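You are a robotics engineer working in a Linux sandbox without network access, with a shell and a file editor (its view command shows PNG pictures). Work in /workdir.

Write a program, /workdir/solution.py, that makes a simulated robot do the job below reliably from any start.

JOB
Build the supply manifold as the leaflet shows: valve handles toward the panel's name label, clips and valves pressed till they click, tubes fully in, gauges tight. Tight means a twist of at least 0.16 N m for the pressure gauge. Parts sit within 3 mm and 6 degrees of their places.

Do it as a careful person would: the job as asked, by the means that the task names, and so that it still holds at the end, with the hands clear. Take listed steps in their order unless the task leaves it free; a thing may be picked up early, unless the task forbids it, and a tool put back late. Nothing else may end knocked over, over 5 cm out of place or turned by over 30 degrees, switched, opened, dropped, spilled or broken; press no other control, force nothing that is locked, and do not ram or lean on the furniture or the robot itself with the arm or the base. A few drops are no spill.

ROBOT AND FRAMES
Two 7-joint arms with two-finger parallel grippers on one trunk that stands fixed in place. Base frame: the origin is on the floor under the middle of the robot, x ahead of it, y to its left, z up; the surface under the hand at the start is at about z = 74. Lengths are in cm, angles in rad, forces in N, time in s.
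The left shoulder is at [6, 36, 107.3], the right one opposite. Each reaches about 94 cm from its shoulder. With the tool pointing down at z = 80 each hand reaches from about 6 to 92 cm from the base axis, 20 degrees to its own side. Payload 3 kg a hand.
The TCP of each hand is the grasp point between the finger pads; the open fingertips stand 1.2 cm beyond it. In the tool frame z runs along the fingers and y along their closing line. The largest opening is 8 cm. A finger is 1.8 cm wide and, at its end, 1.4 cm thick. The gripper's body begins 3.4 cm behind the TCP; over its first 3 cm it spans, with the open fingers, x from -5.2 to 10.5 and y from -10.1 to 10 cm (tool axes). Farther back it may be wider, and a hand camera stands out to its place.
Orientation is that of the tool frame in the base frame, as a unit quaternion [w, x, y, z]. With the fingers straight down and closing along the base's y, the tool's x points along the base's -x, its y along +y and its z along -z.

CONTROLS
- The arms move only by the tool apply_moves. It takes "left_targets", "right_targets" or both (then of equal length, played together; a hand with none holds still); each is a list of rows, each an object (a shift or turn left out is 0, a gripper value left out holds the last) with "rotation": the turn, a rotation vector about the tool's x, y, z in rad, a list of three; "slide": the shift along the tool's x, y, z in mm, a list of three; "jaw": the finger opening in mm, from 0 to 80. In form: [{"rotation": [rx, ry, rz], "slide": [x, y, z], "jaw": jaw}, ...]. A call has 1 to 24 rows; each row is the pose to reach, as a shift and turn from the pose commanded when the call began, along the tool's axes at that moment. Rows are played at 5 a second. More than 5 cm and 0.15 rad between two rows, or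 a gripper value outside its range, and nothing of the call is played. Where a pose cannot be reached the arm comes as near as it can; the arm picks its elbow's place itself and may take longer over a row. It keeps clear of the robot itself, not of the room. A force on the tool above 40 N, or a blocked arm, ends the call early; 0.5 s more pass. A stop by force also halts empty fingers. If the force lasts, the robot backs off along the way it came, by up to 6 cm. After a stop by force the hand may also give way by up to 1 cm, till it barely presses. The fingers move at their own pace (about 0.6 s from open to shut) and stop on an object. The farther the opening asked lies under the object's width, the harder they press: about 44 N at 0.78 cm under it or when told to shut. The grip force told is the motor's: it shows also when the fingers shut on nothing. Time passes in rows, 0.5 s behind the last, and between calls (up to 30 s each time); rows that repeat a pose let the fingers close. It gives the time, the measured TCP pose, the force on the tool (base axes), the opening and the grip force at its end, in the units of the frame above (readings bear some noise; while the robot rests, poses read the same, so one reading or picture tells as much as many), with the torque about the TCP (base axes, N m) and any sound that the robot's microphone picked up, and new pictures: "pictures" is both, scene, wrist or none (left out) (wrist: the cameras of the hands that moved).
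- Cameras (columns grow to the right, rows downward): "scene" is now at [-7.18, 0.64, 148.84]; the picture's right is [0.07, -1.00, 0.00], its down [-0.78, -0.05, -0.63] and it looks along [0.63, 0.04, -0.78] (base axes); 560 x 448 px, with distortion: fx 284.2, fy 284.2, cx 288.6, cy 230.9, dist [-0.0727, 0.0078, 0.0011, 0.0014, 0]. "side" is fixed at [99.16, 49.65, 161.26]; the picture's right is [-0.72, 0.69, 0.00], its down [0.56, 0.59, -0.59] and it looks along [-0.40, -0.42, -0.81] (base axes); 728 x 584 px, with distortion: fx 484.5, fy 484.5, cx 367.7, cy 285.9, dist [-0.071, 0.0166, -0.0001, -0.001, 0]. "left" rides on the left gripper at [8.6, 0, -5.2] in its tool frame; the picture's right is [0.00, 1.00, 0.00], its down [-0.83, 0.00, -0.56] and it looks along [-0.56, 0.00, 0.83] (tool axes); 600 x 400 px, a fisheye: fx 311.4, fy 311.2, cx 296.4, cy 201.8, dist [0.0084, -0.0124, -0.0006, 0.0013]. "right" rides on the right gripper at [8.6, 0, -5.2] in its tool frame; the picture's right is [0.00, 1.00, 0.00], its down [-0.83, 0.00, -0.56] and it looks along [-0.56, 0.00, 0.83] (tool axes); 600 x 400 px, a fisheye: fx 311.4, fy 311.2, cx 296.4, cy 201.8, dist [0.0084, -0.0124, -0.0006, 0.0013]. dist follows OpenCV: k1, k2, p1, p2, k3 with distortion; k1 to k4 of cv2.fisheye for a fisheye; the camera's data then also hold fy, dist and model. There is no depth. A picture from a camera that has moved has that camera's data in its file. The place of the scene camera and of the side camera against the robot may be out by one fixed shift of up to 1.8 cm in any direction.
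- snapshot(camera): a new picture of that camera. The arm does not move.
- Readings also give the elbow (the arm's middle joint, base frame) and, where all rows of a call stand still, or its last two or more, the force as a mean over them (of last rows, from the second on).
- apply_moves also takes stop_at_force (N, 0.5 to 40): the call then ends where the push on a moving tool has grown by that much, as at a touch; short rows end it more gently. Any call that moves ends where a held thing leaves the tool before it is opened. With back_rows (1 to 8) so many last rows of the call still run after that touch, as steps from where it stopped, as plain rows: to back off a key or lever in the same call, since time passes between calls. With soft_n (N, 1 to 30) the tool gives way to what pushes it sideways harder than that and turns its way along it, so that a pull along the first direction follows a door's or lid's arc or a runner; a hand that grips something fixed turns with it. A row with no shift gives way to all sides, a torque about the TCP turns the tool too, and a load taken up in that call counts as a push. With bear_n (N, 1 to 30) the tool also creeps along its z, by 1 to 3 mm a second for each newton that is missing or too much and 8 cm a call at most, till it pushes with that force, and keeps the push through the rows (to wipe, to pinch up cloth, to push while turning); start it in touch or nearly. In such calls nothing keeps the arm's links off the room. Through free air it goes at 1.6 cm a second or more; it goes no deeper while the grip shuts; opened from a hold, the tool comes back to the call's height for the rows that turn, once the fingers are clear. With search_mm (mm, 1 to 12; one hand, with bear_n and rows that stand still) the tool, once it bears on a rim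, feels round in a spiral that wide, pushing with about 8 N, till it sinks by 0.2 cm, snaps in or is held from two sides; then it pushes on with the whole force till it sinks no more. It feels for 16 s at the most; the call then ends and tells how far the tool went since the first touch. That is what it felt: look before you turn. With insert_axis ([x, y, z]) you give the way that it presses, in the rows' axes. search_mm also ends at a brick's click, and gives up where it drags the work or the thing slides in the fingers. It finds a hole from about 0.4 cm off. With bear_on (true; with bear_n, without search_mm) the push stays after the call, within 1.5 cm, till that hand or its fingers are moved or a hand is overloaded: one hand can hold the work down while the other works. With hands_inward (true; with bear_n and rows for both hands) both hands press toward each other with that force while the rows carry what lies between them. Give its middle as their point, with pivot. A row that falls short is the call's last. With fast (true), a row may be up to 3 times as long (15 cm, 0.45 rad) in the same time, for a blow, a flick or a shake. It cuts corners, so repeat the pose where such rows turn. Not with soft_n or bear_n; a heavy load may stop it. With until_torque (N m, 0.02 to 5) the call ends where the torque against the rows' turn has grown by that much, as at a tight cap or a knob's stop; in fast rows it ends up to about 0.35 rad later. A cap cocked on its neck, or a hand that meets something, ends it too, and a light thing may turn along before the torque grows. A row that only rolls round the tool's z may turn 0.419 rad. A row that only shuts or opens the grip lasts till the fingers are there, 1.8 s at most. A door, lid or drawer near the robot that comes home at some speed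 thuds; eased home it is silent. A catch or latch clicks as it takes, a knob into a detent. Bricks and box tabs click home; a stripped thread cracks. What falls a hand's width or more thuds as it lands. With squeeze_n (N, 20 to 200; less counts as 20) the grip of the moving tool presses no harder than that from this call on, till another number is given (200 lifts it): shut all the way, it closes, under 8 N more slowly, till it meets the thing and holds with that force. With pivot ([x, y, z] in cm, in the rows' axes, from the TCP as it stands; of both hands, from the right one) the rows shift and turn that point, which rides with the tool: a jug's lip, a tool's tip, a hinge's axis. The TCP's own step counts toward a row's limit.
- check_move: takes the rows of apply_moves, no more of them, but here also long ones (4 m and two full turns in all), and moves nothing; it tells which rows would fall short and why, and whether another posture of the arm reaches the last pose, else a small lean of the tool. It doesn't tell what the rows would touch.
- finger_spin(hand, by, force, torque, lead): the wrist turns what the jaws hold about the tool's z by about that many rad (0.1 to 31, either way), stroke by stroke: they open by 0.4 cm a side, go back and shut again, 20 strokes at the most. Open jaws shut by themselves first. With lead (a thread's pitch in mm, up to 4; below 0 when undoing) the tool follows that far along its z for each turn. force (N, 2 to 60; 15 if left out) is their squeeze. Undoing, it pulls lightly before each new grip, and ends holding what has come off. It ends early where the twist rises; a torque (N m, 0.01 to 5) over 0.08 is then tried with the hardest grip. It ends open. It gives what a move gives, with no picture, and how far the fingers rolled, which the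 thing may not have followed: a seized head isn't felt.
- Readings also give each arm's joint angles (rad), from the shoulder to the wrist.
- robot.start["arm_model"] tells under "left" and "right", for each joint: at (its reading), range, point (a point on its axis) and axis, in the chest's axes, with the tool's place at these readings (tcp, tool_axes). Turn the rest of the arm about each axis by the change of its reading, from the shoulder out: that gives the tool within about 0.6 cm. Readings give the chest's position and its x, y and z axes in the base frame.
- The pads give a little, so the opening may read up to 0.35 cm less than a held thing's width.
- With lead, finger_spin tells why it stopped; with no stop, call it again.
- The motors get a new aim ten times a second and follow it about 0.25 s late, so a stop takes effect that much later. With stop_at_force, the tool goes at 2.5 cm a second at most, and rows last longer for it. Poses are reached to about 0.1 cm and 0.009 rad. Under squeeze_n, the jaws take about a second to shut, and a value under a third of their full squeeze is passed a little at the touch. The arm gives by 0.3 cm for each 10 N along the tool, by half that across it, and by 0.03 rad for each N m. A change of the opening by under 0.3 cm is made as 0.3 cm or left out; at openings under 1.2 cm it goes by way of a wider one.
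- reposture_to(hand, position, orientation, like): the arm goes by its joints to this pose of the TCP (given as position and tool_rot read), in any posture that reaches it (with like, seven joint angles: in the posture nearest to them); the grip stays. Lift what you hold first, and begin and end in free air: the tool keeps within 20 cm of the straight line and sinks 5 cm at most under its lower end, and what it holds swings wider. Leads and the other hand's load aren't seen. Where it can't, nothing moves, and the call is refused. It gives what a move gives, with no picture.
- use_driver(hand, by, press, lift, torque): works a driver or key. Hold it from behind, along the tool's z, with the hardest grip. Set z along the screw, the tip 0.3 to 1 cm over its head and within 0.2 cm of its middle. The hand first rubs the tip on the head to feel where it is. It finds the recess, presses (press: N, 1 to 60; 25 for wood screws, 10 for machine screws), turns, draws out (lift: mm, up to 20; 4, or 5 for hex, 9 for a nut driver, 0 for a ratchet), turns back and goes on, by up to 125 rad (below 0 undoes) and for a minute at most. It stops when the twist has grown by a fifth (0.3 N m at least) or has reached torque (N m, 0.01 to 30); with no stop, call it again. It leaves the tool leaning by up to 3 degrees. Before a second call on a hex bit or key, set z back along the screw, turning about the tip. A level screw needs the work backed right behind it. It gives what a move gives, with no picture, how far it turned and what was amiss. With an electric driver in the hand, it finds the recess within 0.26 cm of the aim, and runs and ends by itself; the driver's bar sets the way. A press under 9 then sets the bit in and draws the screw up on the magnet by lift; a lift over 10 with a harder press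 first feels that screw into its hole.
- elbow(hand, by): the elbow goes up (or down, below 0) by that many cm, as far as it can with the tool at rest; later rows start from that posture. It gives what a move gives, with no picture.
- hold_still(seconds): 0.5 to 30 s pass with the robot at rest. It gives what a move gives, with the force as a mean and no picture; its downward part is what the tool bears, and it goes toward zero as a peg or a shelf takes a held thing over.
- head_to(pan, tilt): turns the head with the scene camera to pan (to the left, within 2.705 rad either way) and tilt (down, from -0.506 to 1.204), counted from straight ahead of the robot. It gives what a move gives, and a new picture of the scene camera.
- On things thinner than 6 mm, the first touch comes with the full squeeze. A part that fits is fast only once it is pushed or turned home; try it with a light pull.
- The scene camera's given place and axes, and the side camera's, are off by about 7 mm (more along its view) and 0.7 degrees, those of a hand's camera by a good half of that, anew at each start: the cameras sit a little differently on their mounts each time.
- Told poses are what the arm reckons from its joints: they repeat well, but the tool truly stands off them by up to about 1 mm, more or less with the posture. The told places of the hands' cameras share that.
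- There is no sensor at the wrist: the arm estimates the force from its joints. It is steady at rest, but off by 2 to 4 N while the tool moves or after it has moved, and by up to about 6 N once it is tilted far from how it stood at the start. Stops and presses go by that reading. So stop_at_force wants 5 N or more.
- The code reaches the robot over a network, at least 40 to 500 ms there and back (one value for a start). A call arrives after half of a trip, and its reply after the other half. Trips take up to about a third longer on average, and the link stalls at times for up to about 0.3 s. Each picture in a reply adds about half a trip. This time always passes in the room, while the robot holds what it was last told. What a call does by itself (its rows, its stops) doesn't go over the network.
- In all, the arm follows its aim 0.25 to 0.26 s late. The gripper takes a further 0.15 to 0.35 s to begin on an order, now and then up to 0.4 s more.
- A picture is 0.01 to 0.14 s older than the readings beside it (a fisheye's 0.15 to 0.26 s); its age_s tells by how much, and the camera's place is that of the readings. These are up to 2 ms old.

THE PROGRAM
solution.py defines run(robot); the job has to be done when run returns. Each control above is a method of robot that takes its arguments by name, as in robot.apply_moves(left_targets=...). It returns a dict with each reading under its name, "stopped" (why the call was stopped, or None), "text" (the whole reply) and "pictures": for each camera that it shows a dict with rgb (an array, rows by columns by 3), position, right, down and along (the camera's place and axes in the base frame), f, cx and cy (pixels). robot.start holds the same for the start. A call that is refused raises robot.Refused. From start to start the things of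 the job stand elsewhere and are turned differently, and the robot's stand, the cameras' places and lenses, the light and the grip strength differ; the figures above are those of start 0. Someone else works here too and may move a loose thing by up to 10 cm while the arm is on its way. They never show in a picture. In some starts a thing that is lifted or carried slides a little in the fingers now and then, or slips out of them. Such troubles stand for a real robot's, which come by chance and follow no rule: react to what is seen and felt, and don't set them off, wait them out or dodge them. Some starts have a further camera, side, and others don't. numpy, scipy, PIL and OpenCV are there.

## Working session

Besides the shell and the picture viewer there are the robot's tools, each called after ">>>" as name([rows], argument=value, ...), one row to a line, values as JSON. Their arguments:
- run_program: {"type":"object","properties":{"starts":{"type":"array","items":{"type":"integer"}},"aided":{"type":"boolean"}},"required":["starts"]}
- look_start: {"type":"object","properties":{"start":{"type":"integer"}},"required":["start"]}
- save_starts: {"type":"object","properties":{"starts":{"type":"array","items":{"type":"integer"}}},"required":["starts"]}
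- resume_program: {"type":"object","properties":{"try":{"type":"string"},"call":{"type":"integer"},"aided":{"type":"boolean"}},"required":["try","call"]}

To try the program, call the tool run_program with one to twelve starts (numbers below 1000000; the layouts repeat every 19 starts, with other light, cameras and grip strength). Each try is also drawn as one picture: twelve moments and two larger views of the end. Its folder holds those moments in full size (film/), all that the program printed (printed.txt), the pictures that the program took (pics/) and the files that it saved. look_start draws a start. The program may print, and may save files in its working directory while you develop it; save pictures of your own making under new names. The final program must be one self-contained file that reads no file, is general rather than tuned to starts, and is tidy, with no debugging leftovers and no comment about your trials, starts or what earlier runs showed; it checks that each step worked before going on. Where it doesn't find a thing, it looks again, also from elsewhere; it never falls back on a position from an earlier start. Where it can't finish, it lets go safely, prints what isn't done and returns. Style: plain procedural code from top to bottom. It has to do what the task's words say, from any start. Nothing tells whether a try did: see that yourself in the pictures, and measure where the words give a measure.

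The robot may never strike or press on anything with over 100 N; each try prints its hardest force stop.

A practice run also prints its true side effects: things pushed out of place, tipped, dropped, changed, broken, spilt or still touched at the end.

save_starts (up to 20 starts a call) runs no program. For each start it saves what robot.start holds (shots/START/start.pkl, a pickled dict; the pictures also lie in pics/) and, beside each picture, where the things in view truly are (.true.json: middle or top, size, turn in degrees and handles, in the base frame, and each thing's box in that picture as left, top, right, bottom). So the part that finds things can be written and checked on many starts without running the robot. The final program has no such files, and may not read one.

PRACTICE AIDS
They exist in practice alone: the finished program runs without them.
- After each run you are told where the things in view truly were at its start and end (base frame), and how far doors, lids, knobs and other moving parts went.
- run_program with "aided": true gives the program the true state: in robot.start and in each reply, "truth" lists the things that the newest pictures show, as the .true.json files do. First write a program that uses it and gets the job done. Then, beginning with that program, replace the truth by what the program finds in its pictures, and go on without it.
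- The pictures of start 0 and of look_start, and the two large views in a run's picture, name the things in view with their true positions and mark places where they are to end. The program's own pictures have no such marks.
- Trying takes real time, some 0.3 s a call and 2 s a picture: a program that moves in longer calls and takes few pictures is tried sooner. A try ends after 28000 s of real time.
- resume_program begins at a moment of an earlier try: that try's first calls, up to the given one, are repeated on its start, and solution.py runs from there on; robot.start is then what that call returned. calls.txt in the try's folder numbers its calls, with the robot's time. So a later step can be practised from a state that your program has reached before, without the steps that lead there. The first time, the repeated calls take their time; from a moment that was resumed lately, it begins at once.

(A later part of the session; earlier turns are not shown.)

```bash
cd /workdir && cat src/h_look.py
```

```text
# ---------------------------------------------------------------- looking

CAMERA = frame((8.6, 0, -5.2), (-0.563, 0, 0.8265), Y)
STOCK = {"header": {"red": 1, "blue": 1}, "tube": {"red": 3, "blue": 3}, "gauge": {None: 2},
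         "valve": {"red": 3, "blue": 3}, "clip": {None: 4}}
UNSEEN = TABLE + 8.6


def look(arm):
    """A new view from a hand's camera."""
    hands = np.concatenate([hand_solids(tool_pose(which), opening(which), which == arm) for which in ARMS])
    loads = [(hold.thing, placed(hold.thing.pose, hold.thing.solids, 0.2)) for hold in state.holds.values()]
    for _, solids in loads:
        solids["colour"] = COLOURS.index("other")
    view = new_view(arm, state.robot.snapshot(camera=arm)["pictures"][arm], hands, loads)
    return read_colours(view) if arm in state.gain else view


def view_pose(target, distance, bearing, slant):
    """The tool pose at which its camera looks at the target, `slant` off the vertical."""
    turned = turn(Z, bearing) @ turn(Y, 0.598 - slant) @ DOWN
    camera = turned @ CAMERA
    return moved(turned, np.asarray(target) - camera[..., :3, 2] * distance - camera[..., :3, 3])


def look_from(arm, poses):
    """Views from those of the tool poses that the hand gets to."""
    views = []
    for where in poses:
        if room_around(obstacles(), where[None], carried_points(arm))[0] >= 0.3 and posture(arm, where[None])[1][0] > 0.05:
            try:
                travel(arm, where)
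                views.append(look(arm))
            except Setback as setback:
                print("A view is left out:", setback)
    return views


def look_round(target, distance=24):
    """Views of a place from several sides."""
    views = []
    for arm in sorted(ARMS, key=lambda arm: norm(state.model[arm].points[0] - target)):
        if len(views) < 4 and arm not in state.holds:
            bearings = SIDE[arm] * np.array([1.0, 0.0, -1.0, -2.0, -3.0])
            views += look_from(arm, [*view_pose(target, distance, bearings, 0.55), view_pose(target, distance + 4, 0, 0.1)])
    return views


def tour():
    """Views of the whole table: from high up, round the middle, round each side, and from straight above."""
    stations = [(26, 30, 42, 0, 0.35), (30, 4, 42, -0.4, 0.45)]
    stations += [(21, 3, 30, bearing, 0.5) for bearing in (0.9, -0.2, -1.5, -2.8)]
    stations += [(22, 34, 32, bearing, 0.55) for bearing in (-3, -2, -1, 0, 1)]
    stations += [(36, 30, 29, 0, 0.3), (22, 44, 29, 0, 0.15), (8, 34, 29, 0, 0.15), (16, 20, 29, 0, 0.15)]
    views = []
    for arm, side in SIDE.items():
        views += look_from(arm, [view_pose((state.front + x, state.middle + side * y, TABLE + 2), distance, side * bearing, slant)
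                                 for x, y, distance, bearing, slant in stations])
        travel(arm, rest_pose(arm))
    return views


def lay_ground(level):
    """Starts the ground afresh at a level, with the walls and the stand behind the leaflet."""
    xs, ys = (CORNER[:, None, None] + CELL * np.indices(CELLS)).astype(np.float32)
    state.ground = np.where((ys > state.left - 1) | (xs > state.back - 1), 200, level).astype(np.float32)
    for leaflet in (thing for thing in state.things if thing.kind == "leaflet"):
        x, y, _ = leaflet.pose[:3, 3]
        across = (xs - x) * leaflet.pose[0, 1] + (ys - y) * leaflet.pose[1, 1]
        behind = (xs - x) * leaflet.pose[1, 1] - (ys - y) * leaflet.pose[0, 1]
        slope = np.minimum(TABLE + 1 + (behind + 1.5) / math.tan(LEAN), TABLE + 28)
        state.ground = np.maximum(state.ground, np.where((np.abs(across) < 22) & (behind > -1.5), slope, 0)).astype(np.float32)


def look_ahead():
    """Finds the table and the leaflet with the head's camera."""
    for pan, tilt in ((0, 0.9), (0.1, 0.8), (-0.1, 1.0)):
        picture = command("head_to", pan=pan, tilt=tilt)["pictures"]["scene"]
        state.gain["scene"] = white_balance([picture["rgb"]])
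        view = read_colours(new_view("scene", picture))
        if find_table(view):
            state.things = find_leaflet(view)
            if state.things:
                return
    raise Setback("the table with the leaflet is not in sight")


def survey():
    """Finds everything on the table, and how the hands' cameras sit on their mounts."""
    look_ahead()
    leaflet = state.things[0]
    lay_ground(UNSEEN)
    views = tour()
    for arm in ARMS:
        state.gain[arm] = white_balance([view.rgb for view in views if view.camera == arm])
    views = [read_colours(view) for view in views]
    find(evidence(views), views, "panel", {None: 1})
    if state.things[-1].kind != "panel":
        raise Setback("the panel is not in sight")
    state.panel = state.things[-1]
    refine(views, [state.panel], (), (10, 8, 6, 4, 3), [flat_prior(state.panel)], calibrate=True)
    refine(best_views(views, leaflet, 10), [leaflet], [state.panel], (16, 12, 8, 5, 3))
    volume = evidence(views)
    lay_ground(TABLE)
    mark_cloth(volume)
    for kind, wanted in {"board": {None: 2}, **STOCK}.items():
        find(volume, views, kind, wanted)
    mark_pegs()
    for _ in range(2):
        refine(views, state.things[1:], [leaflet], (3, 2), [belief(thing, 0.5) for thing in state.things[1:]], calibrate=True)


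def belief(thing, give):
    """The prior of a known thing."""
    if thing.mounted:
        return prior(thing, thing.pose, thing.pose, [give / 2] * 2 + [0.05, 0.006, 0.006, give / thing.size / 2])
    return resting_prior(thing, give) if thing.kind in PARTS else flat_prior(thing, give)


def loose_parts():
    return [thing for thing in standing() if thing.kind in PARTS and not thing.mounted]


def forget(things):
    """Drops things from what is known; till they are found again, the hands keep high near their places."""
    state.things = [thing for thing in state.things if not among(thing, things)]
    state.lost += things


def lacking():
    """How many parts of each kind and colour have no known place."""
    counts = {kind: {colour: count - sum((thing.kind, thing.colour) == (kind, colour) for thing in state.things)
                     for colour, count in wanted.items()} for kind, wanted in STOCK.items()}
    return {kind: {colour: count for colour, count in wanted.items() if count > 0}
            for kind, wanted in counts.items() if max(wanted.values()) > 0}


def take_stock(views):
    """Checks the known things against new views, and searches these for the parts that are lacking."""
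    if not fit_panel(views, 1.0):
        find_panel(views)
    forget(astray(views, loose_parts(), loose_parts()))
    volume = evidence(views) if lacking() else None
    for kind, wanted in lacking().items():
        known = len(state.things)
        find(volume, views, kind, wanted)
        astray(views, state.things[known:], state.things[known:])


def search():
    """Looks for the lost things: round their last places first, then all over the table."""
    ground, spots, state.lost = state.ground, [thing.pose[:2, 3] for thing in state.lost], []
    raised = np.maximum(ground, UNSEEN)
    try:
        while spots:
            spot = np.clip(spots[0], (state.front + 5, state.right + 5), (state.front + 50, state.left - 10))
            spots = [other for other in spots[1:] if norm(other - spot) > 12]
            state.ground = raised
            views = look_round(np.append(spot, TABLE + 2), 30)
            state.ground = ground
            take_stock(views)
        if lacking():
            state.ground = raised
            views = tour()
            state.ground = ground
            take_stock(views)
    finally:
        state.ground, state.lost = ground, []


def astray(views, things, updated=()):
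    """Those of the things that the views show not to be in their places; the `updated` keep their fitted poses."""
    things = [thing for thing in things if best_views(views, thing, 1)]
    if not things:
        return []
    before = [thing.pose for thing in things]
    others = [thing for thing in standing() if not among(thing, things)]
    found = refine(views, things, others, (8, 6, 4, 3), [belief(thing, 0.2) for thing in things])
    for index, thing in enumerate(things):
        thing.support, thing.border = support(found, index)
        if not among(thing, updated):
            thing.pose = before[index]
    return [thing for thing in things if thing.border > 8 and thing.support < 0.25]


def carry_panel(before):
    """Lets the mounted parts follow the panel from its former pose."""
    for thing in state.things:
        if thing.mounted:
            thing.pose = state.panel.pose @ inverse(before) @ thing.pose


def fit_panel(views, give):
    """Fits the panel to the views; tells whether they bear it out."""
    panel = state.panel
    for reaches in ((10, 7, 5), (4, 3, 3)):
        before = panel.pose
        panel.support, panel.border = support(refine(views, [panel], neighbours(panel), reaches, [flat_prior(panel, give)]))
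        carry_panel(before)
    return panel.support > 0.35 or panel.border < 40


def find_panel(views):
    """Finds the panel again, after someone has moved it."""
    panel, tried = state.panel, []
    for where, _ in itertools.islice(flat_guesses(evidence(views), "panel"), 12):
        if norm(where[:3, 3] - panel.pose[:3, 3]) < 25 or tried:
            before, panel.pose = panel.pose, where
            carry_panel(before)
            fit_panel(views, 3.0)
            fit_panel(views, 3.0)
            tried.append((panel.support * (panel.border > 40), panel.pose))
    share, where = max(tried, key=lambda entry: entry[0], default=(0, panel.pose))
    before, panel.pose = panel.pose, where
    carry_panel(before)
    if share < LIKELY:
        raise Setback("the panel is not in sight")


def fit_held(arm, views):
    """Measures how a part sits in the fingers."""
    hold, tool = state.holds[arm], tool_pose(arm)
    thing, tried = hold.thing, []
    slides = combinations(shift(x=np.array([0, 0.7, -0.7])), shift(z=np.array([0, 0.7, -0.7, 1.4])),
                          turn(Y, np.array([0, 0.3, -0.3])))
    for slide in sorted(slides, key=lambda slide: norm(move_vector(slide) * [1, 1, 1, 2, 2, 2])):
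        thing.pose = tool @ slide @ inverse(hold.grasp)
        centred = prior(thing, thing.pose, tool, [0.3, 0.05, 0.3, 0.05, 0.15, 0.05])
        share, border = support(refine(views, [thing], neighbours(thing, 25), (18, 14, 10, 7, 5, 4, 4), [centred]))
        tried.append((share - 0.1 * bool(tried), thing.pose))
        if tried[-1][0] > SURE:
            break
    thing.support, thing.pose = max(tried, key=lambda entry: entry[0])
    if thing.support < 0.25:
        thing.pose = tool @ inverse(hold.grasp)
    hold.grasp = inverse(thing.pose) @ tool
```

```bash
cd /workdir && cat src/i_work.py; cat src/x_dev.py
```

```text
# ---------------------------------------------------------------- picking up, handing over, setting down

def holder():
    return next(iter(state.holds), None)


def slack_opening(width):
    return min(width + 2 * SLACK, 8.0)


def force(arm):
    return np.array(state.reply[f"{arm}_wrist_force"])


def shut_on(arm, thing, width):
    """Closes the fingers on a part, and checks by their opening that they have it."""
    set_jaws(arm, 0)
    set_jaws(arm, 0)
    if not width - 0.45 < opening(arm) < width + 0.3:
        raise Setback(f"the {arm} fingers did not close on the {thing.kind} as they should")


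def take_hold(arm, thing, grasp, width):
    state.holds = {arm: SimpleNamespace(thing=thing, grasp=grasp, width=width, tries=0)}
    thing.pose = tool_pose(arm) @ inverse(grasp)


def withdraw(arm, width, distance=5.0):
    """Opens the fingers and draws them straight back."""
    state.holds.pop(arm, None)
    set_jaws(arm, slack_opening(width))
    for reach in (distance, distance / 2):
        if follow(arm, joints(arm), (tool_pose(arm) @ shift(z=-np.linspace(0, reach, 5)))[None])[1][0] > 0:
            return glide(arm, tool_pose(arm) @ shift(z=-reach), 1.0)


def check_surroundings(arm, target=None):
    """Looks whether the loose parts still are where they were."""
    gone = astray([look(arm)], loose_parts(), [target])
    if gone:
        forget(gone)
        raise Setback(f"a {gone[0].kind} is no longer where it was")


def pick(plan):
    arm, thing, jaw = plan.arm, plan.thing, slack_opening(plan.width)
    above = thing.pose @ plan.grasp @ shift(z=-4)
    for lookout in (moved(above, 10 * Z), moved(above, 6 * Z)):
        if posture(arm, lookout[None])[1][0] > 0.05:
            travel(arm, lookout, jaw)
            check_surroundings(arm, thing)
            break
    travel(arm, thing.pose @ plan.grasp @ shift(z=-4), jaw)
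    check_surroundings(arm, thing)
    try:
        glide(arm, thing.pose @ plan.grasp @ shift(z=-np.array([3.0, 0.0])), 0.5, stop_at_force=9)
        shut_on(arm, thing, plan.width)
    except Setback:
        withdraw(arm, plan.width)
        forget([thing])
        raise
    take_hold(arm, thing, plan.grasp, plan.width)
    glide(arm, moved(tool_pose(arm), 4 * Z), 0.6)
    fit_held(arm, [look(arm)])


def hand_over(giver, way):
    taker, hold = OTHER[giver], state.holds[giver]
    thing = hold.thing
    if arms_apart(giver, posture(giver, (way.meeting @ hold.grasp)[None])[0], joints(taker)[None])[0] < 6:
        travel(taker, rest_pose(taker))
    travel(giver, way.meeting @ hold.grasp)
    travel(taker, thing.pose @ way.grasp @ shift(z=-STAND_OFF), slack_opening(way.width))
    glide(taker, thing.pose @ way.grasp @ shift(z=-5), 1.0)
    try:
        fit_held(giver, [look(giver), look(taker)])
        if hands_apart(hold.grasp, hold.width, way.grasp, way.width) < 1.1:
            raise Setback(f"the {thing.kind} has shifted in the fingers")
        glide(taker, thing.pose @ way.grasp @ shift(z=-np.array([3.5, 0.0])), 0.5, stop_at_force=9)
        shut_on(taker, thing, way.width)
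    except Setback:
        withdraw(taker, way.width, STAND_OFF)
        raise
    take_hold(taker, thing, way.grasp, way.width)
    withdraw(giver, hold.width, STAND_OFF)
    fit_held(taker, [look(taker)])
    travel(giver, rest_pose(giver))


def best_twin(arm, goal):
    """The cost of bringing the held part to the goal as it is gripped, and the goal's twin for which that holds."""
    hold = state.holds[arm]
    goals = goal @ SYMMETRIES[hold.thing.kind]
    costs = hand_costs(goals @ hold.grasp, np.full(len(goals), hold.width), obstacles(), steepest=1.0)[arm]
    return costs.min(), SYMMETRIES[hold.thing.kind][costs.argmin()]


def bring_within_grasp(goal, mounting, change_hands):
    """Hands the held part over if its grasp does not suit the goal, and has the goal's nearest twin stand for it."""
    for _ in range(2):
        arm = holder()
        hold = state.holds[arm]
        cost, twin = best_twin(arm, goal)
        if np.isfinite(cost) and not change_hands:
            hold.thing.pose, hold.grasp = hold.thing.pose @ inverse(twin), twin @ hold.grasp
            return arm
        way = plan_handover(hold.thing.kind, arm, hold.grasp[None], np.array([hold.width]), np.zeros(1),
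                            wishes_for(hold.thing, goal, mounting)[OTHER[arm]])
        if way is None and not np.isfinite(cost):
            break
        if way:
            hand_over(arm, way)
        change_hands = False
    raise Setback(f"the {hold.thing.kind} is not gripped in a way that suits its place")


def set_down(arm, goal):
    hold = state.holds[arm]
    travel(arm, moved(goal @ hold.grasp, 4 * Z))
    fit_held(arm, [look(arm)])
    glide(arm, moved(goal @ hold.grasp, 1.0 * Z), 0.8)
    play(arm, paced(np.array([tool_pose(arm), *[moved(goal @ hold.grasp, -0.05 * Z)] * 2]), 0.25), stop_at_force=7)
    withdraw(arm, hold.width, 4.0)
    forget(astray([look(arm)], [hold.thing], [hold.thing]))


def get_rid_of_load():
    """Sets the held part down at any free place, in any way that its grasp allows."""
    arm = holder()
    hold = state.holds[arm]
    rests = [lying_turn(hold.thing, hold.thing.pose), lying_turn(hold.thing, DOWN @ inverse(hold.grasp)), np.eye(4)]
    poses, costs = parking_poses(hold.thing, rests)
    poses, costs = poses[:6000:3], costs[:6000:3]
    costs = costs + hand_costs(poses @ hold.grasp, np.full(len(poses), hold.width), obstacles(), steepest=1.1)[arm]
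    if not np.isfinite(costs).any():
        raise Setback(f"there is no place to set the {hold.thing.kind} down")
    set_down(arm, poses[costs.argmin()])


# ---------------------------------------------------------------- mounting

ENTRY = {"header": 4.0, "clip": 1.1, "gauge": 1.0, "valve": 1.9, "tube": 2.0}


def leaflet_steps():
    """The leaflet's steps in their order: each part, what it goes on, and its place on that."""
    def step(kind, colour, on, *position):
        return SimpleNamespace(kind=kind, colour=colour, on=on, offset=shift(*position), part=None)
    panel = SimpleNamespace(part=state.panel)
    headers = [step("header", colour, panel, 0, row, 4.13) for colour, row in ROW.items()]
    steps = headers + [step("clip", None, panel, end * SADDLE, row, 6.23) for row in ROW.values() for end in (-1, 1)]
    steps += [step("gauge", None, header, NIPPLE, 0, 3.97) for header in headers]
    for header in headers:
        valves = [step("valve", header.colour, header, along, 0, 4.87) for along in STUBS[::-1]]
        steps += valves + [step("tube", header.colour, valve, 0, 0, 4.7) for valve in valves]
    return steps


def seat_of(step):
    """Where a step's part belongs: upright, and square to the panel."""
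    return pose((step.on.part.pose @ step.offset)[:3, 3], state.panel.pose[:3, :3])


def fit_seat(step, views):
    if not fit_panel(views, 0.3):
        state.lost.append(state.panel)
        raise Setback("the panel is no longer where it was")
    if step.on.part.mounted:
        astray(views, [step.on.part], [step.on.part])


def line_up(arm, step):
    """Brings the held part right over its seat, by sight of both."""
    hold = state.holds[arm]
    travel(arm, moved(seat_of(step) @ hold.grasp, (ENTRY[step.kind] + 3) * Z))
    for attempt in range(5):
        views = [look(arm)]
        fit_seat(step, views)
        fit_held(arm, views)
        aim = moved(seat_of(step), (ENTRY[step.kind] + 0.5) * Z)
        distance, angle = gap(hold.thing.pose, aim)
        if distance < 0.08 and angle * hold.thing.size < 0.1:
            break
        glide(arm, aim @ hold.grasp, 0.8)


def height_over_seat(thing, step):
    return thing.pose[2, 3] - seat_of(step)[2, 3]


def bear_down(arm, newtons, rows=15, **options):
    """Presses straight down; tells whether a click was heard."""
    reply = play(arm, [tool_pose(arm)] * rows, bear_n=newtons, insert_axis=(-tool_pose(arm)[2, :3]).tolist(), **options)
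    return "snap" in reply["text"]


def ease_off(arm, free):
    """Takes the push off the hand; `free` is its force reading in the air."""
    for _ in range(4):
        push = force(arm) - free
        if norm(push) < 3.5:
            break
        play(arm, [moved(tool_pose(arm), push * [0.015, 0.015, 0.03])] * 2)


def push_in(arm, step):
    """Puts the held part on its seat and presses; tells whether it clicked."""
    hold, free = state.holds[arm], force(arm)
    seated = moved(tool_pose(arm), -height_over_seat(hold.thing, step) * Z)
    clicked = "snap" in play(arm, paced(np.array([tool_pose(arm), seated]), 0.3), stop_at_force=8)["text"]
    if height_over_seat(hold.thing, step) > ENTRY[step.kind] - 0.3:
        clicked |= bear_down(arm, 10, search_mm=4)
    if step.kind in ("clip", "valve", "tube") and not clicked:
        clicked |= bear_down(arm, 30)
    ease_off(arm, free)
    return clicked


def tighten(arm, step):
    for _ in range(4):
        reply = command("finger_spin", hand=arm, by=31, force=15, torque=0.3, lead=1.4)
        if reply["fingers rolled"] < 20:
            break


def mount(arm, step):
    hold = state.holds[arm]
    thing = hold.thing
    line_up(arm, step)
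    clicked = push_in(arm, step)
    fit_held(arm, [look(arm)])
    print(step.kind, "clicked" if clicked else "", round(height_over_seat(thing, step), 2))
    if height_over_seat(thing, step) > ENTRY[step.kind] - (0.1 if step.kind == "gauge" else 0.5):
        glide(arm, moved(tool_pose(arm), 3 * Z), 0.6)
        raise Setback(f"the {step.kind} did not go in")
    if step.kind == "gauge":
        state.holds = {}
        tighten(arm, step)
        thing.pose = seat_of(step)
    withdraw(arm, hold.width)
    thing.mounted, step.part = True, thing
    views = [look(arm)]
    fit_panel(views, 0.3)
    refine(views, [thing], neighbours(thing), (14, 10, 7, 5, 4, 3), [prior(thing, thing.pose, thing.pose, [0.1, 0.1, 0.3, 0.01, 0.01, 0.05])])


# ---------------------------------------------------------------- the job

def recover():
    """After a setback: notes a part that has left the fingers, and finds what is lost."""
    for arm, hold in list(state.holds.items()):
        set_jaws(arm, 0)
        if opening(arm) < hold.width - 0.6:
            state.holds.pop(arm)
            forget([hold.thing])
    if state.lost:
        search()


def advance(step):
    """One pick toward a step: its part is mounted, or a part is set down where it helps."""
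    if state.holds:
        thing, goal, mounting, change_hands = state.holds[holder()].thing, seat_of(step), True, False
        if (thing.kind, thing.colour) != (step.kind, step.colour) or state.holds[holder()].tries > 1:
            return get_rid_of_load()
    else:
        candidates = [thing for thing in loose_parts() if (thing.kind, thing.colour) == (step.kind, step.colour)]
        if not candidates:
            return search()
        plan = plan_step(candidates, seat_of(step))
        if not np.isfinite(plan.cost):
            forget(candidates)
            raise Setback(f"no way to take a {step.kind}")
        pick(plan)
        goal, mounting, change_hands = plan.goal, plan.mounting, bool(plan.way)
    state.holds[holder()].tries += 1
    arm = bring_within_grasp(goal, mounting, change_hands)
    if mounting:
        mount(arm, step)
    else:
        set_down(arm, goal)


def accomplish(step):
    for _ in range(12):
        try:
            recover()
            advance(step)
        except Setback as setback:
            print("Setback:", setback)
        if step.part:
            return True
    return False


def begin(robot):
    state.robot, state.reply = robot, robot.start
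    state.model = {arm: read_arm_model(arm) for arm in ARMS}
    state.mount = {camera: np.eye(4) for camera in (*ARMS, "scene")}
    state.gain, state.holds, state.things, state.lost, state.pegs = {}, {}, [], [], []
    state.ground = np.full(CELLS, UNSEEN, np.float32)
    state.ground[cells_of(np.array([64.0, 0]))[0]:] = 103
    for arm in ARMS:
        glide(arm, moved(tool_pose(arm), Z * max(0, 108 - tool_pose(arm)[2, 3])), 4.0)
    for arm in ARMS:
        travel(arm, rest_pose(arm), 8)


def run(robot):
    begin(robot)
    survey()
    state.steps = leaflet_steps()
    for step in state.steps:
        if not accomplish(step):
            break
    for arm in ARMS:
        travel(arm, rest_pose(arm))


# ---- dev helpers
import pickle, time, traceback, os, resource
DEV = SimpleNamespace(calls=0, views=[])
def log(*a):
    with open('log.txt','a') as f: f.write(' '.join(map(str,a))+'\n')
def sp(T):
    return f"{np.round(T[:3,3],2)} r{np.round(np.degrees(turn_vector(T)),1)}"
class Counted:
    def __init__(s,r): s.r=r
    def __getattr__(s,k):
        v=getattr(s.r,k)
        if k in ('start','Refused'): return v
        def f(**a):
            DEV.calls+=1
            return v(**a)
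        return f
_command=command
def command(control,**a):
    r=_command(control,**a)
    arms=[k for k in ARMS if k+'_targets' in a or a.get('hand')==k]
    extra=[l for l in r['text'].split('\n') if not any(l.startswith(k) for k in ('left_','right_','clock','chest','head','left joints allow','right joints allow'))]
    opts={k:(np.round(v,2).tolist() if isinstance(v,list) else v) for k,v in a.items() if 'targets' not in k and k!='hand'}
    for arm in arms or ['left']:
        rows=a.get(arm+'_targets')
        last='' if not rows else f"{len(rows)}r {np.round(rows[-1]['slide'],1)} {np.round(norm(np.array(rows[-1]['rotation'])),2)} j{np.round(rows[-1].get('jaw',-1))}"
        log(f"  #{DEV.calls} {r['clock']:.1f} {control[:5]} {arm[0]} {last} {opts or ''} -> p={r[arm+'_position']} F={r.get(arm+'_mean force',r[arm+'_wrist_force'])} M={r[arm+'_wrist_torque']} o={opening(arm)} g={r[arm+'_gripper_force']} | {' / '.join(extra)}")
    return r
def light(things): return [{k:v for k,v in vars(t).items() if k not in ('solids','size','spacing','rims','dense','points')} for t in things]
_look=look
def look(arm):
    v=_look(arm); v.n=DEV.calls+1
    log(f"  #{DEV.calls} look {arm} pic {v.n}")
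    with open('views.pkl','ab') as f:
        pickle.dump(dict(n=v.n,arm=arm,hands=v.hands,loads=[([t is l for t in state.things].index(True),s) for l,s in v.loads],things=light(state.things),mount=dict(state.mount),
          tool={a:tool_pose(a) for a in ARMS},holds={a:([t is h.thing for t in state.things].index(True),h.grasp,h.width) for a,h in state.holds.items()}),f)
    return v
_refine=refine
def refine(views,things,*a,**k):
    found=_refine(views,things,*a,**k)
    if len(views)<=2 and OVERLAYS:
        for e in found:
            im=np.sqrt(e.view.light).clip(0,255).astype(np.uint8); im=cv2.resize(im,None,fx=2,fy=2,interpolation=cv2.INTER_CUBIC)
            c,r=project(e.view,e.points)
            for x,y,o,q in zip(c,r,e.offsets,e.clear):
                col=(255,0,255) if q<0.15 else (0,255,0) if abs(o)<0.8 else (255,255,0) if o>0 else (0,255,255)
                cv2.circle(im,(int(((x+0.5)*2-0.5)*16),int(((y+0.5)*2-0.5)*16)),20,col,-1,cv2.LINE_AA,4)
            cv2.imwrite(f"o{e.view.n:04d}_{things[0].kind if len(things)==1 else 'all'}.jpg",im[...,::-1])
    return found
def traced(name,after=None,before=None):
    inner=globals()[name]
    def outer(*a,**k):
        b=before(*a,**k) if before else None
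        try: r=inner(*a,**k)
        except Setback as e:
            log(f'!! {name}: {e}'); raise
        if after: log(f'{name}:',after(b,r,*a,**k))
        return r
    globals()[name]=outer
traced('fit_held',lambda b,r,arm,views:f"{state.holds[arm].thing.kind} sup {state.holds[arm].thing.support:.2f} moved in tool {sp(inverse(state.holds[arm].grasp)@b)} now {sp(state.holds[arm].thing.pose)}",lambda arm,views:state.holds[arm].grasp)
traced('fit_panel',lambda b,r,*a:f"sup {state.panel.support:.2f}/{state.panel.border:.0f} moved {sp(inverse(b)@state.panel.pose)}",lambda *a:state.panel.pose)
traced('astray',lambda b,r,views,things,upd=():' '.join(f"{t.kind[0]}{getattr(t,'support',-1):.2f}/{getattr(t,'border',0):.0f}" for t in things if best_views(views,t,1))+' | '+' '.join(sp(moved(t.pose@inverse(pose(rotation=p[:3,:3])),-p[:3,3])) for t,p in zip(upd,b) if t)+f' GONE {[(t.kind,np.round(t.pose[:3,3],1)) for t in r]}'*bool(r),lambda views,things,upd=():[t.pose if t else None for t in upd])
traced('plan_step',lambda b,p,c,seat:f"{time.process_time()-b:.1f}s cost {p.cost:.1f}"+(f" {p.thing.kind} at {sp(p.thing.pose)} {p.arm} w{p.width:.2f} grasp {sp(p.grasp)} lean {np.degrees(np.arccos(np.clip(-(p.thing.pose@p.grasp)[2,2],-1,1))):.0f} way {p.way and (sp(p.way.grasp),round(float(p.way.room),1))} mounting {p.mounting} goal {sp(p.goal)}" if np.isfinite(p.cost) else ''),lambda *a:time.process_time())
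traced('mount',lambda b,r,arm,step:f"DONE {step.kind} off seat {sp(inverse(seat_of(step))@step.part.pose)} in panel {sp(inverse(state.panel.pose)@step.part.pose)}")
traced('hand_over',lambda *a:'DONE',lambda giver,way:log('handover',giver,sp(way.meeting),'take',sp(way.grasp),way.width,way.room))
traced('search',lambda *a:f'lacking {lacking()}')
traced('set_down',lambda *a:'DONE'); traced('pick',lambda *a:'DONE'); traced('line_up',lambda *a:'DONE'); traced('travel')
traced('survey',lambda *a:f'cpu {time.process_time():.0f} lacking {lacking()}\n'+'\n'.join(f"   {t.kind} {t.colour} {sp(t.pose)} {getattr(t,'support',0):.2f}" for t in state.things)+f"\n mounts {[sp(m) for m in state.mount.values()]}")
def checkpoint():
    d={k:v for k,v in vars(state).items() if k not in ('robot','reply','things','panel','steps','holds','lost','model','ground')}
    idx=lambda t:None if t is None else [t is o for o in state.things].index(True)
    d.update(things=light(state.things),panel=idx(state.panel),parts=[idx(s.part) for s in state.steps],ground=cv2.imencode('.png',np.round((state.ground-70)*100).astype(np.uint16))[1],
             holds={a:dict(vars(h),thing=idx(h.thing)) for a,h in state.holds.items()},model=state.model)
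    pickle.dump(d,open(f'state{DEV.calls:04d}.pkl','wb')); log(f'== checkpoint {DEV.calls}')
def restore(d):
    vars(state).update(d); state.lost=[]; state.things=[]
    for t in d['things']:
        n=new_thing(t['kind'],t['colour'],t['pose']); vars(n).update(t); state.things.append(n)
    state.panel=state.things[d['panel']]; state.steps=leaflet_steps()
    for s,i in zip(state.steps,d['parts']): s.part=None if i is None else state.things[i]
    state.holds={a:SimpleNamespace(**dict(h,thing=state.things[h['thing']])) for a,h in d['holds'].items()}
    state.ground=(cv2.imdecode(d['ground'],-1)/100+70).astype(np.float32)
traced('advance',None,lambda step:checkpoint())
def run(robot):
    np.set_printoptions(linewidth=250,suppress=True,legacy='1.25')
    robot=Counted(robot)
    try:
        if RESUME:
            import base64
            restore(pickle.loads(base64.b64decode(RESUME))); state.robot,state.reply=robot,robot.start; DEV.calls=RESUME_CALL
        else:
            begin(robot); survey(); state.steps=leaflet_steps()
        dev_job()
        for arm in ARMS: travel(arm,rest_pose(arm))
    except Exception: print(traceback.format_exc()); log(traceback.format_exc())
    print('clock',state.reply['clock'],'cpu',round(time.process_time()),'MB',resource.getrusage(0).ru_maxrss//1000)
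def dev_job():
    for i in ORDER or range(20):
        if not state.steps[i].part and not accomplish(state.steps[i]): break
```

```bash
cd /workdir && ls runs runs/016* | head -40; cat build.py; cat t19.py; cat t20.py; cat lib.py; cat rep.py; cat t14.py; cat allplan.sh
```

```text
runs:
002_start4
003_start3
004_start3
005_start3
007_start3
008_start3
009_start3
010_start0
010_start12
010_start17
010_start7
011_start3
012_start3
013_start3
013_start7
013_start8
014_start0
014_start1
014_start10
014_start11
014_start12
014_start13
014_start14
014_start2
014_start4
014_start5
014_start6
014_start9
015_start15
015_start16
015_start17
015_start18
016_start11
016_start16

runs/016_start11:
calls.txt
film
film.png
"""python3 build.py [--final] [--order 0,1,2] [--resume RUN CALL] [--extra file] [--quiet]"""
import sys,glob,base64
a=sys.argv[1:]
s='\n\n\n'.join(open(f).read().strip() for f in sorted(glob.glob('/workdir/src/[a-w]_*.py')))+'\n'
if '--final' not in a:
    s+=open('/workdir/src/x_dev.py').read()
    s+=f"\nORDER={eval('['+a[a.index('--order')+1]+']') if '--order' in a else None}\nOVERLAYS={'--quiet' not in a}\nRESUME=None\n"
    if '--resume' in a:
        run,call=a[a.index('--resume')+1:][:2]
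        s+=f"RESUME={base64.b64encode(open(f'/workdir/runs/{run}/state{int(call):04d}.pkl','rb').read())!r}\nRESUME_CALL={int(call)}\n"
    if '--extra' in a: s+=open(a[a.index('--extra')+1]).read()
open('/workdir/solution.py','w').write(s); compile(s,'solution.py','exec'); print(len(s.split('\n')),'lines')
from det import *
full=valve_shape('red')
SHAPES['vbody']=lambda c:valve_shape(c)[:-1]; SHAPES['vhandle']=lambda c:valve_shape(c)[-1:]
def offset(views,t):
    ps=[new_thing(k,t.colour,t.pose) for k in ('vbody','vhandle')]
    nud=[v.nudge for v in views]
    refine(views,ps,neighbours(t),(3,3,2,2),[prior(p,p.pose,p.pose,[0.005,0.005,0.2,0.001,0.001,0.001]) for p in ps])
    for v,k in zip(views,nud): v.nudge=k
    return (inverse(ps[0].pose)@ps[1].pose)[2,3]
if __name__=='__main__':
  for n in map(int,sys.argv[1:]):
    views=loaded(n); state.holds={}; out=[]
    for tr in truth_of(n):
        if 'valve' not in tr['name']: continue
        t=min([t for t in state.things if t.kind=='valve'],key=lambda t:norm(t.pose[:3,3]-tr['centre']))
        yaw=math.atan2(t.pose[1,0],t.pose[0,0]); s=math.cos(yaw-math.radians(tr['yaw']))
        out.append(f"{np.sign(s)*offset(best_views(views,t,12),t):+.2f}({abs(s):.1f},{tr['tilt']})")
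    print(n,' '.join(out),flush=True)
from rep import *
import re
def bareness(views,thing):
    """The share of a thing's place in the views that shows bare wood or table instead."""
    solids,firsts=scenery([thing,*neighbours(thing)]); bare=[]
    points=place(thing.pose,thing.points)
    for view in views:
        eye=camera_pose(view)[:3,3]; shown=points[in_sight(view,points,[thing])]
        if len(shown):
            first=cast(solids,eye,unit(shown-eye))[1]
            shown=shown[(first>=0)&(first<firsts[1])]
            if len(shown): bare+=list(sample(view.shares,*project(view,shown[None]))[0,:,:2].sum(1)/255)
    return np.sum(bare)/(len(bare)+5)
rng=np.random.default_rng(0); P={};A={}
for run in ('016_start16','016_start11'):
    L=open(f'runs/{run}/log.txt').read()
    for n in map(int,re.findall(r'pic (\d+)\nastray',L)):
        v=view_at(run,n); ts=[t for t in loose_parts() if best_views([v],t,1)]
        astray([v],ts)
        for t in ts:
            if t.border>8: P.setdefault(t.kind,[]).append((t.support,bareness([v],t),t.border,n))
        for t in ts[:4]:
            p=t.pose; a=rng.uniform(0,6.3); t.pose=moved(p,rng.uniform(1.5,6)*np.array([math.cos(a),math.sin(a),0])); astray([v],[t])
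            if t.border>8 and best_views([v],t,1): A.setdefault(t.kind,[]).append((t.support,bareness([v],t),t.border))
            t.pose=p
for k in P:
    p=np.array(P[k]);a=np.array(A.get(k,[(0,0,0)]))
    print(k,len(p),'present sup',np.percentile(p[:,0],[0,2,10,50]).round(2),'bare',np.percentile(p[:,1],[50,90,98,100]).round(2),'| absent',len(a),'sup',np.percentile(a[:,0],[50,80,90,100]).round(2),'bare',np.percentile(a[:,1],[0,10,20,50]).round(2))
    print('   low:',p[p[:,0]<0.35].round(2).tolist())
"""dev: loads the solution's parts into this module"""
import glob as _g, os as _o
for _f in sorted(_g.glob('/workdir/src/[a-w]_*.py')):
    exec(compile(open(_f).read(),_f,'exec'))
import json,pickle,glob,time,sys
from PIL import Image
from montage import montage
def load_pic(path):
    d=json.load(open(path[:-4]+'.json')); d['rgb']=np.array(Image.open(path).convert('RGB')); d['path']=path
    return d
def truth_of(n):
    for cam in ('scene','side','left','right'):
        p=f'/workdir/shots/{n%19}/pics/000_{cam}.true.json'
        if _o.path.exists(p):
            t=json.load(open(p))['things']
            if len(t)>=16: return t
    return json.load(open(f'/workdir/shots/{n%19}/pics/000_scene.true.json'))['things']
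PAL=np.array([(40,140,60),(235,205,160),(255,170,0),(255,0,255),(255,0,0),(0,60,255),(0,0,0),(255,255,255),(128,128,128)],float)
def reset():
    state.mount={k:np.eye(4) for k in ('left','right','scene')}; state.gain={}
    state.table=np.array([box((80,0,73),(90,150,2),'green')],SOLID)
TOLD=frame((8.68,0,-5.11),(-0.563,0,0.8265),Y)
def run_views(run):
    """views of a run that saved shots.pkl"""
    d=f'/workdir/runs/{run}'
    S=pickle.load(open(d+'/shots.pkl','rb'))
    fs=[f for f in sorted(glob.glob(d+'/pics/*.png')) if ('left' in f or 'right' in f) and '/000_' not in f]
    pics=[load_pic(f) for f in fs]; views=[]
    for s in S:
        p=min(pics,key=lambda p:norm(np.subtract(p['position'],s['position']))+norm(np.subtract(p['along'],s['along']))) if 'rgb' not in s else s
        hands=np.concatenate([hand_solids(s['tool'][a],s['opening'][a],a==s['arm']) for a in ARMS])
        v=new_view(s['arm'],p,hands); v.tag=s.get('tag'); v.meta=s; views.append(v)
    for a in ARMS:
        if any(v.camera==a for v in views): state.gain[a]=white_balance([v.rgb for v in views if v.camera==a])
    for v in views: read_colours(v)
    return views
def truth_things(n,tilt=2):
    out=[]
    for t in truth_of(n):
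        c=np.array(t['centre']);R=turn(Z,math.radians(t['yaw']));name=t['name'];col=name.split()[0]
        if t['tilt']>tilt: continue
        if 'panel' in name: out.append(new_thing('panel',None,shift(c[0],c[1],74)@R))
        elif 'header' in name: out.append(new_thing('header',col,shift(c[0],c[1],c[2]-1.12)@R))
        elif 'tube' in name: out.append(new_thing('tube',col,shift(*c)@R))
        elif 'clip' in name: out.append(new_thing('clip',None,shift(*c)@R))
        elif 'gauge' in name: out.append(new_thing('gauge',None,shift(*c)@R))
        elif 'valve' in name: out.append(new_thing('valve',col,shift(*c)@R@shift(y=0.65)))
    return out
def overlay(view,things,others=(),scale=2,crop=None,flip=True,reach=2):
    solids,firsts=scenery([*things,*others]); e=expected_edges(view,things,solids,firsts)
    im=np.sqrt(view.light).clip(0,255).astype(np.uint8)
    im=cv2.resize(im,None,fx=scale,fy=scale,interpolation=cv2.INTER_CUBIC)
    if len(e.points):
        find_edges(e,reach); c,r=project(view,e.points)
        for x,y,o,k in zip(c,r,e.offsets,e.clear):
            col=(255,0,255) if k<0.15 else (0,255,0) if abs(o)<0.8 else (255,255,0) if o>0 else (0,255,255)
            cv2.circle(im,(int(((x+0.5)*scale-0.5)*16),int(((y+0.5)*scale-0.5)*16)),14,col,-1,cv2.LINE_AA,4)
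    if crop is not None:
        c,r=project(view,np.array([crop[0]])); h=crop[1]*scale
        im=cv2.getRectSubPix(im,(2*h,2*h),(float(c[0]*scale),float(r[0]*scale)))
    return im[::-1,::-1].copy() if flip else im
def show_pose(T): 
    return f"{np.round(T[:3,3],2)} yaw {math.degrees(math.atan2(T[1,0],T[0,0])):.1f} tilt {math.degrees(math.acos(min(1,T[2,2]))):.1f}"
RUNS={**{n:f'013_start{n}' for n in (3,7,8)},**{n:f'014_start{n}' for n in (0,1,2,4,5,6,9,10,11,12,13,14)},**{n:f'015_start{n}' for n in (15,16,17,18)}}
def open_run(n,close=False):
    reset(); views=run_views(RUNS[n])
    f=sorted(glob.glob(f'/workdir/runs/{RUNS[n]}/pics/*_scene.png'))[-1]
    v=new_view('scene',load_pic(f),None); state.gain['scene']=white_balance([v.rgb]); read_colours(v); find_table(v); state.scene=v
    state.things=[]
    return [v for v in views if close or v.tag!='close']
np.set_printoptions(linewidth=220,suppress=True,legacy='1.25')
def calibrate_truth(n,views):
    """calibrates mounts on the true panel; gives the true things"""
    th=truth_things(n); panel=[t for t in th if t.kind=='panel'][0]
    refine(views,[panel],(),(12,10,8,6,4,3,3),[(panel,panel.pose,[3,3,0.1,0.003,0.003,0.2])],True)
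    return th
def rectified(views,T,w,h,res=20,med=True):
    """median picture on the plane z=0 of pose T, x right, y up"""
    xs,ys=np.meshgrid(np.arange(-w*res,w*res+1)/res,-np.arange(-h*res,h*res+1)/res)
    P=place(T,np.stack([xs,ys,0*xs],-1).reshape(-1,3)).reshape(xs.shape+(3,))
    st=[]
    for v in views:
        c,r=project(v,P); ok=(sample(open_pixels(v),c,r)>0)&(norm(P-v.told[:3,3])<45)
        im=np.sqrt(sample(v.light,c,r)); im[~ok]=np.nan
        if ok.any(): st.append(im)
    import warnings
    with warnings.catch_warnings():
        warnings.simplefilter('ignore'); im=np.nan_to_num(np.nanmedian(st,0)).clip(0,255).astype(np.uint8)
    im=im.copy()
    for k in range(-int(w),int(w)+1):
        x=int((k+w)*res); cv2.line(im,(x,0),(x,12 if k%5==0 else 5),(255,255,0),1)
        if k%5==0: cv2.putText(im,str(k),(x-8,26),0,0.45,(255,255,0),1)
    for k in range(-int(h),int(h)+1):
        y=int((h-k)*res); cv2.line(im,(0,y),(12 if k%5==0 else 5,y),(255,255,0),1)
        if k%5==0: cv2.putText(im,str(k),(14,y+4),0,0.45,(255,255,0),1)
    return im
"""offline replay helpers for executor runs"""
from lib import *
from crop import picfiles
def records(run):
    out={}
    with open(f'/workdir/runs/{run}/views.pkl','rb') as f:
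        while True:
            try: r=pickle.load(f); out[r['n']]=r
            except EOFError: return out
def things_of(light):
    out=[]
    for t in light:
        n=new_thing(t['kind'],t['colour'],t['pose']); vars(n).update(t); out.append(n)
    return out
def open_state(run,n=None):
    fs=sorted(glob.glob(f'/workdir/runs/{run}/state*.pkl')); f=[x for x in fs if n is None or int(x[-8:-4])<=n][-1:] or fs[:1]
    d=pickle.load(open(f[0],'rb')); vars(state).update(d); state.things=things_of(d['things']); state.panel=state.things[d['panel']]; state.lost=[]
    state.ground=(cv2.imdecode(d['ground'],-1)/100+70).astype(np.float32); state.steps=leaflet_steps()
    for s,i in zip(state.steps,d['parts']): s.part=None if i is None else state.things[i]
    state.holds={a:SimpleNamespace(**dict(h,thing=state.things[h['thing']])) for a,h in d['holds'].items()}
_cache={}
def view_at(run,n,world=True):
    """the view n; with world, also the state as it was when that was taken"""
    if run not in _cache: _cache[run]=records(run),picfiles(run)
    r=_cache[run][0][n]
    if world:
        open_state(run,n); state.things=things_of(r['things']); state.panel=[t for t in state.things if t.kind=='panel'][0]; state.mount=dict(r['mount'])
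        state.holds={a:SimpleNamespace(thing=state.things[i],grasp=g,width=w) for a,(i,g,w) in r['holds'].items()}
        state.reply={}
        for a,T in r['tool'].items():
            x,y,z,w=Rotation.from_matrix(T[:3,:3]).as_quat(); state.reply[a+'_position']=T[:3,3]; state.reply[a+'_tool_rot']=[w,x,y,z]
    v=new_view(r['arm'],load_pic(_cache[run][1][n]),r['hands'],[(state.things[i] if world else None,s) for i,s in r['loads']]); v.n=n
    return read_colours(v)
def flat(v,T,w,res):
    xs,ys=np.meshgrid(np.arange(-w*res,w*res+1)/res,-np.arange(-w*res,w*res+1)/res)
    P=place(T,np.stack([xs,ys,0*xs],-1).reshape(-1,3)).reshape(xs.shape+(3,)); c,r=project(v,P)
    return cv2.remap((v.rgb*state.gain[v.camera]).clip(0,255).astype(np.uint8),c.astype(np.float32),r.astype(np.float32),cv2.INTER_CUBIC)
def save(ims,cols,name='a',gamma=1.0):
    ims=list(ims)
    while len(ims)%cols: ims.append(0*ims[0])
    im=np.vstack([np.hstack(ims[i:i+cols]) for i in range(0,len(ims),cols)])
    cv2.imwrite(f'/workdir/v/{name}.png',(255*(im[...,::-1]/255)**gamma).astype(np.uint8))
from det import *
def world(n):
    if not hasattr(state,'model'):
        st=pickle.load(open('shots/3/start.pkl','rb')); state.reply=st; state.model={a:read_arm_model(a) for a in ARMS}
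    reset(); f=sorted(glob.glob(f'/workdir/runs/{RUNS[n]}/pics/*_scene.png'))[-1]
    v=new_view('scene',load_pic(f),None); state.gain['scene']=white_balance([v.rgb]); read_colours(v); find_table(v)
    nud,th,state.mount=pickle.load(open(f'det/{n}.pkl','rb')); state.things=[new_thing(*t[:3]) for t in th]; state.holds={}
    state.ground=np.full(CELLS,TABLE,np.float32); state.ground[:,CORNER[1]+CELL*np.arange(CELLS[1])>state.left-1]=200
    state.pegs=[]; mark_pegs()
    for t in state.things:
        if t.kind in PARTS: t.pose=resting_prior(t)[1]
def steps():
    out=[('header',c,shift(0,ROW[c],4.13)) for c in ROW]
    out+=[('clip',None,shift(e*SADDLE,ROW[c],6.23)) for c in ROW for e in (-1,1)]
    out+=[('gauge',None,shift(NIPPLE,ROW[c],8.1)) for c in ROW]
    for c in ROW: out+=[('valve',c,shift(u,ROW[c],9.0)) for u in STUBS[::-1]]+[('tube',c,shift(u,ROW[c],13.7)) for u in STUBS]
    return out
if __name__=='__main__':
    for k in PARTS:
        t=time.time(); g=grasps_for(k); print(k,len(g.poses),mountable(k).sum(),round(time.time()-t,1),end='; ')
    print()
    for n in map(int,sys.argv[1:]):
        world(n); panel=[t for t in state.things if t.kind=='panel'][0]; t0=time.time(); out=[]
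        for kind,col,seat in steps():
          for k in range(5):
            c=[t for t in state.things if t.kind==kind and t.colour==col and not t.mounted]
            p=plan_step(c,panel.pose@seat)
            if np.isfinite(p.cost):
                t=p.thing; lean=math.degrees(math.acos(np.clip(-(t.pose@p.grasp)[2,2],-1,1)))
                if p.cost>3: out.append(f"{t.kind[0]}{p.arm[0].upper()}{p.cost:.0f}/{lean:.0f}"+(f"h{p.way.room:.1f}" if p.way else '')+('' if p.mounting else f">({p.goal[0,3]:.0f},{p.goal[1,3]:.0f})"))
                t.pose=p.goal; t.mounted=p.mounting
                if p.mounting: break
            else:
                t=c[0]; a=access(t,t.pose); out.append(f"{kind}:FAIL(pick {[round(x.min(),1) for x in a.values()]} {np.round(t.pose[:3,3])})")
                t.pose=panel.pose@seat; t.mounted=True; break
        print(n,f'{time.time()-t0:.0f}s',' '.join(out),flush=True)
export OMP_NUM_THREADS=1 OPENBLAS_NUM_THREADS=1; (python3 t14.py 0 1 2 3 4 5 6 7 8 9 > a.txt 2>&1 & python3 t14.py 10 11 12 13 14 15 16 17 18 >b.txt 2>&1; wait); cat a.txt; tail -n+2 b.txt
```

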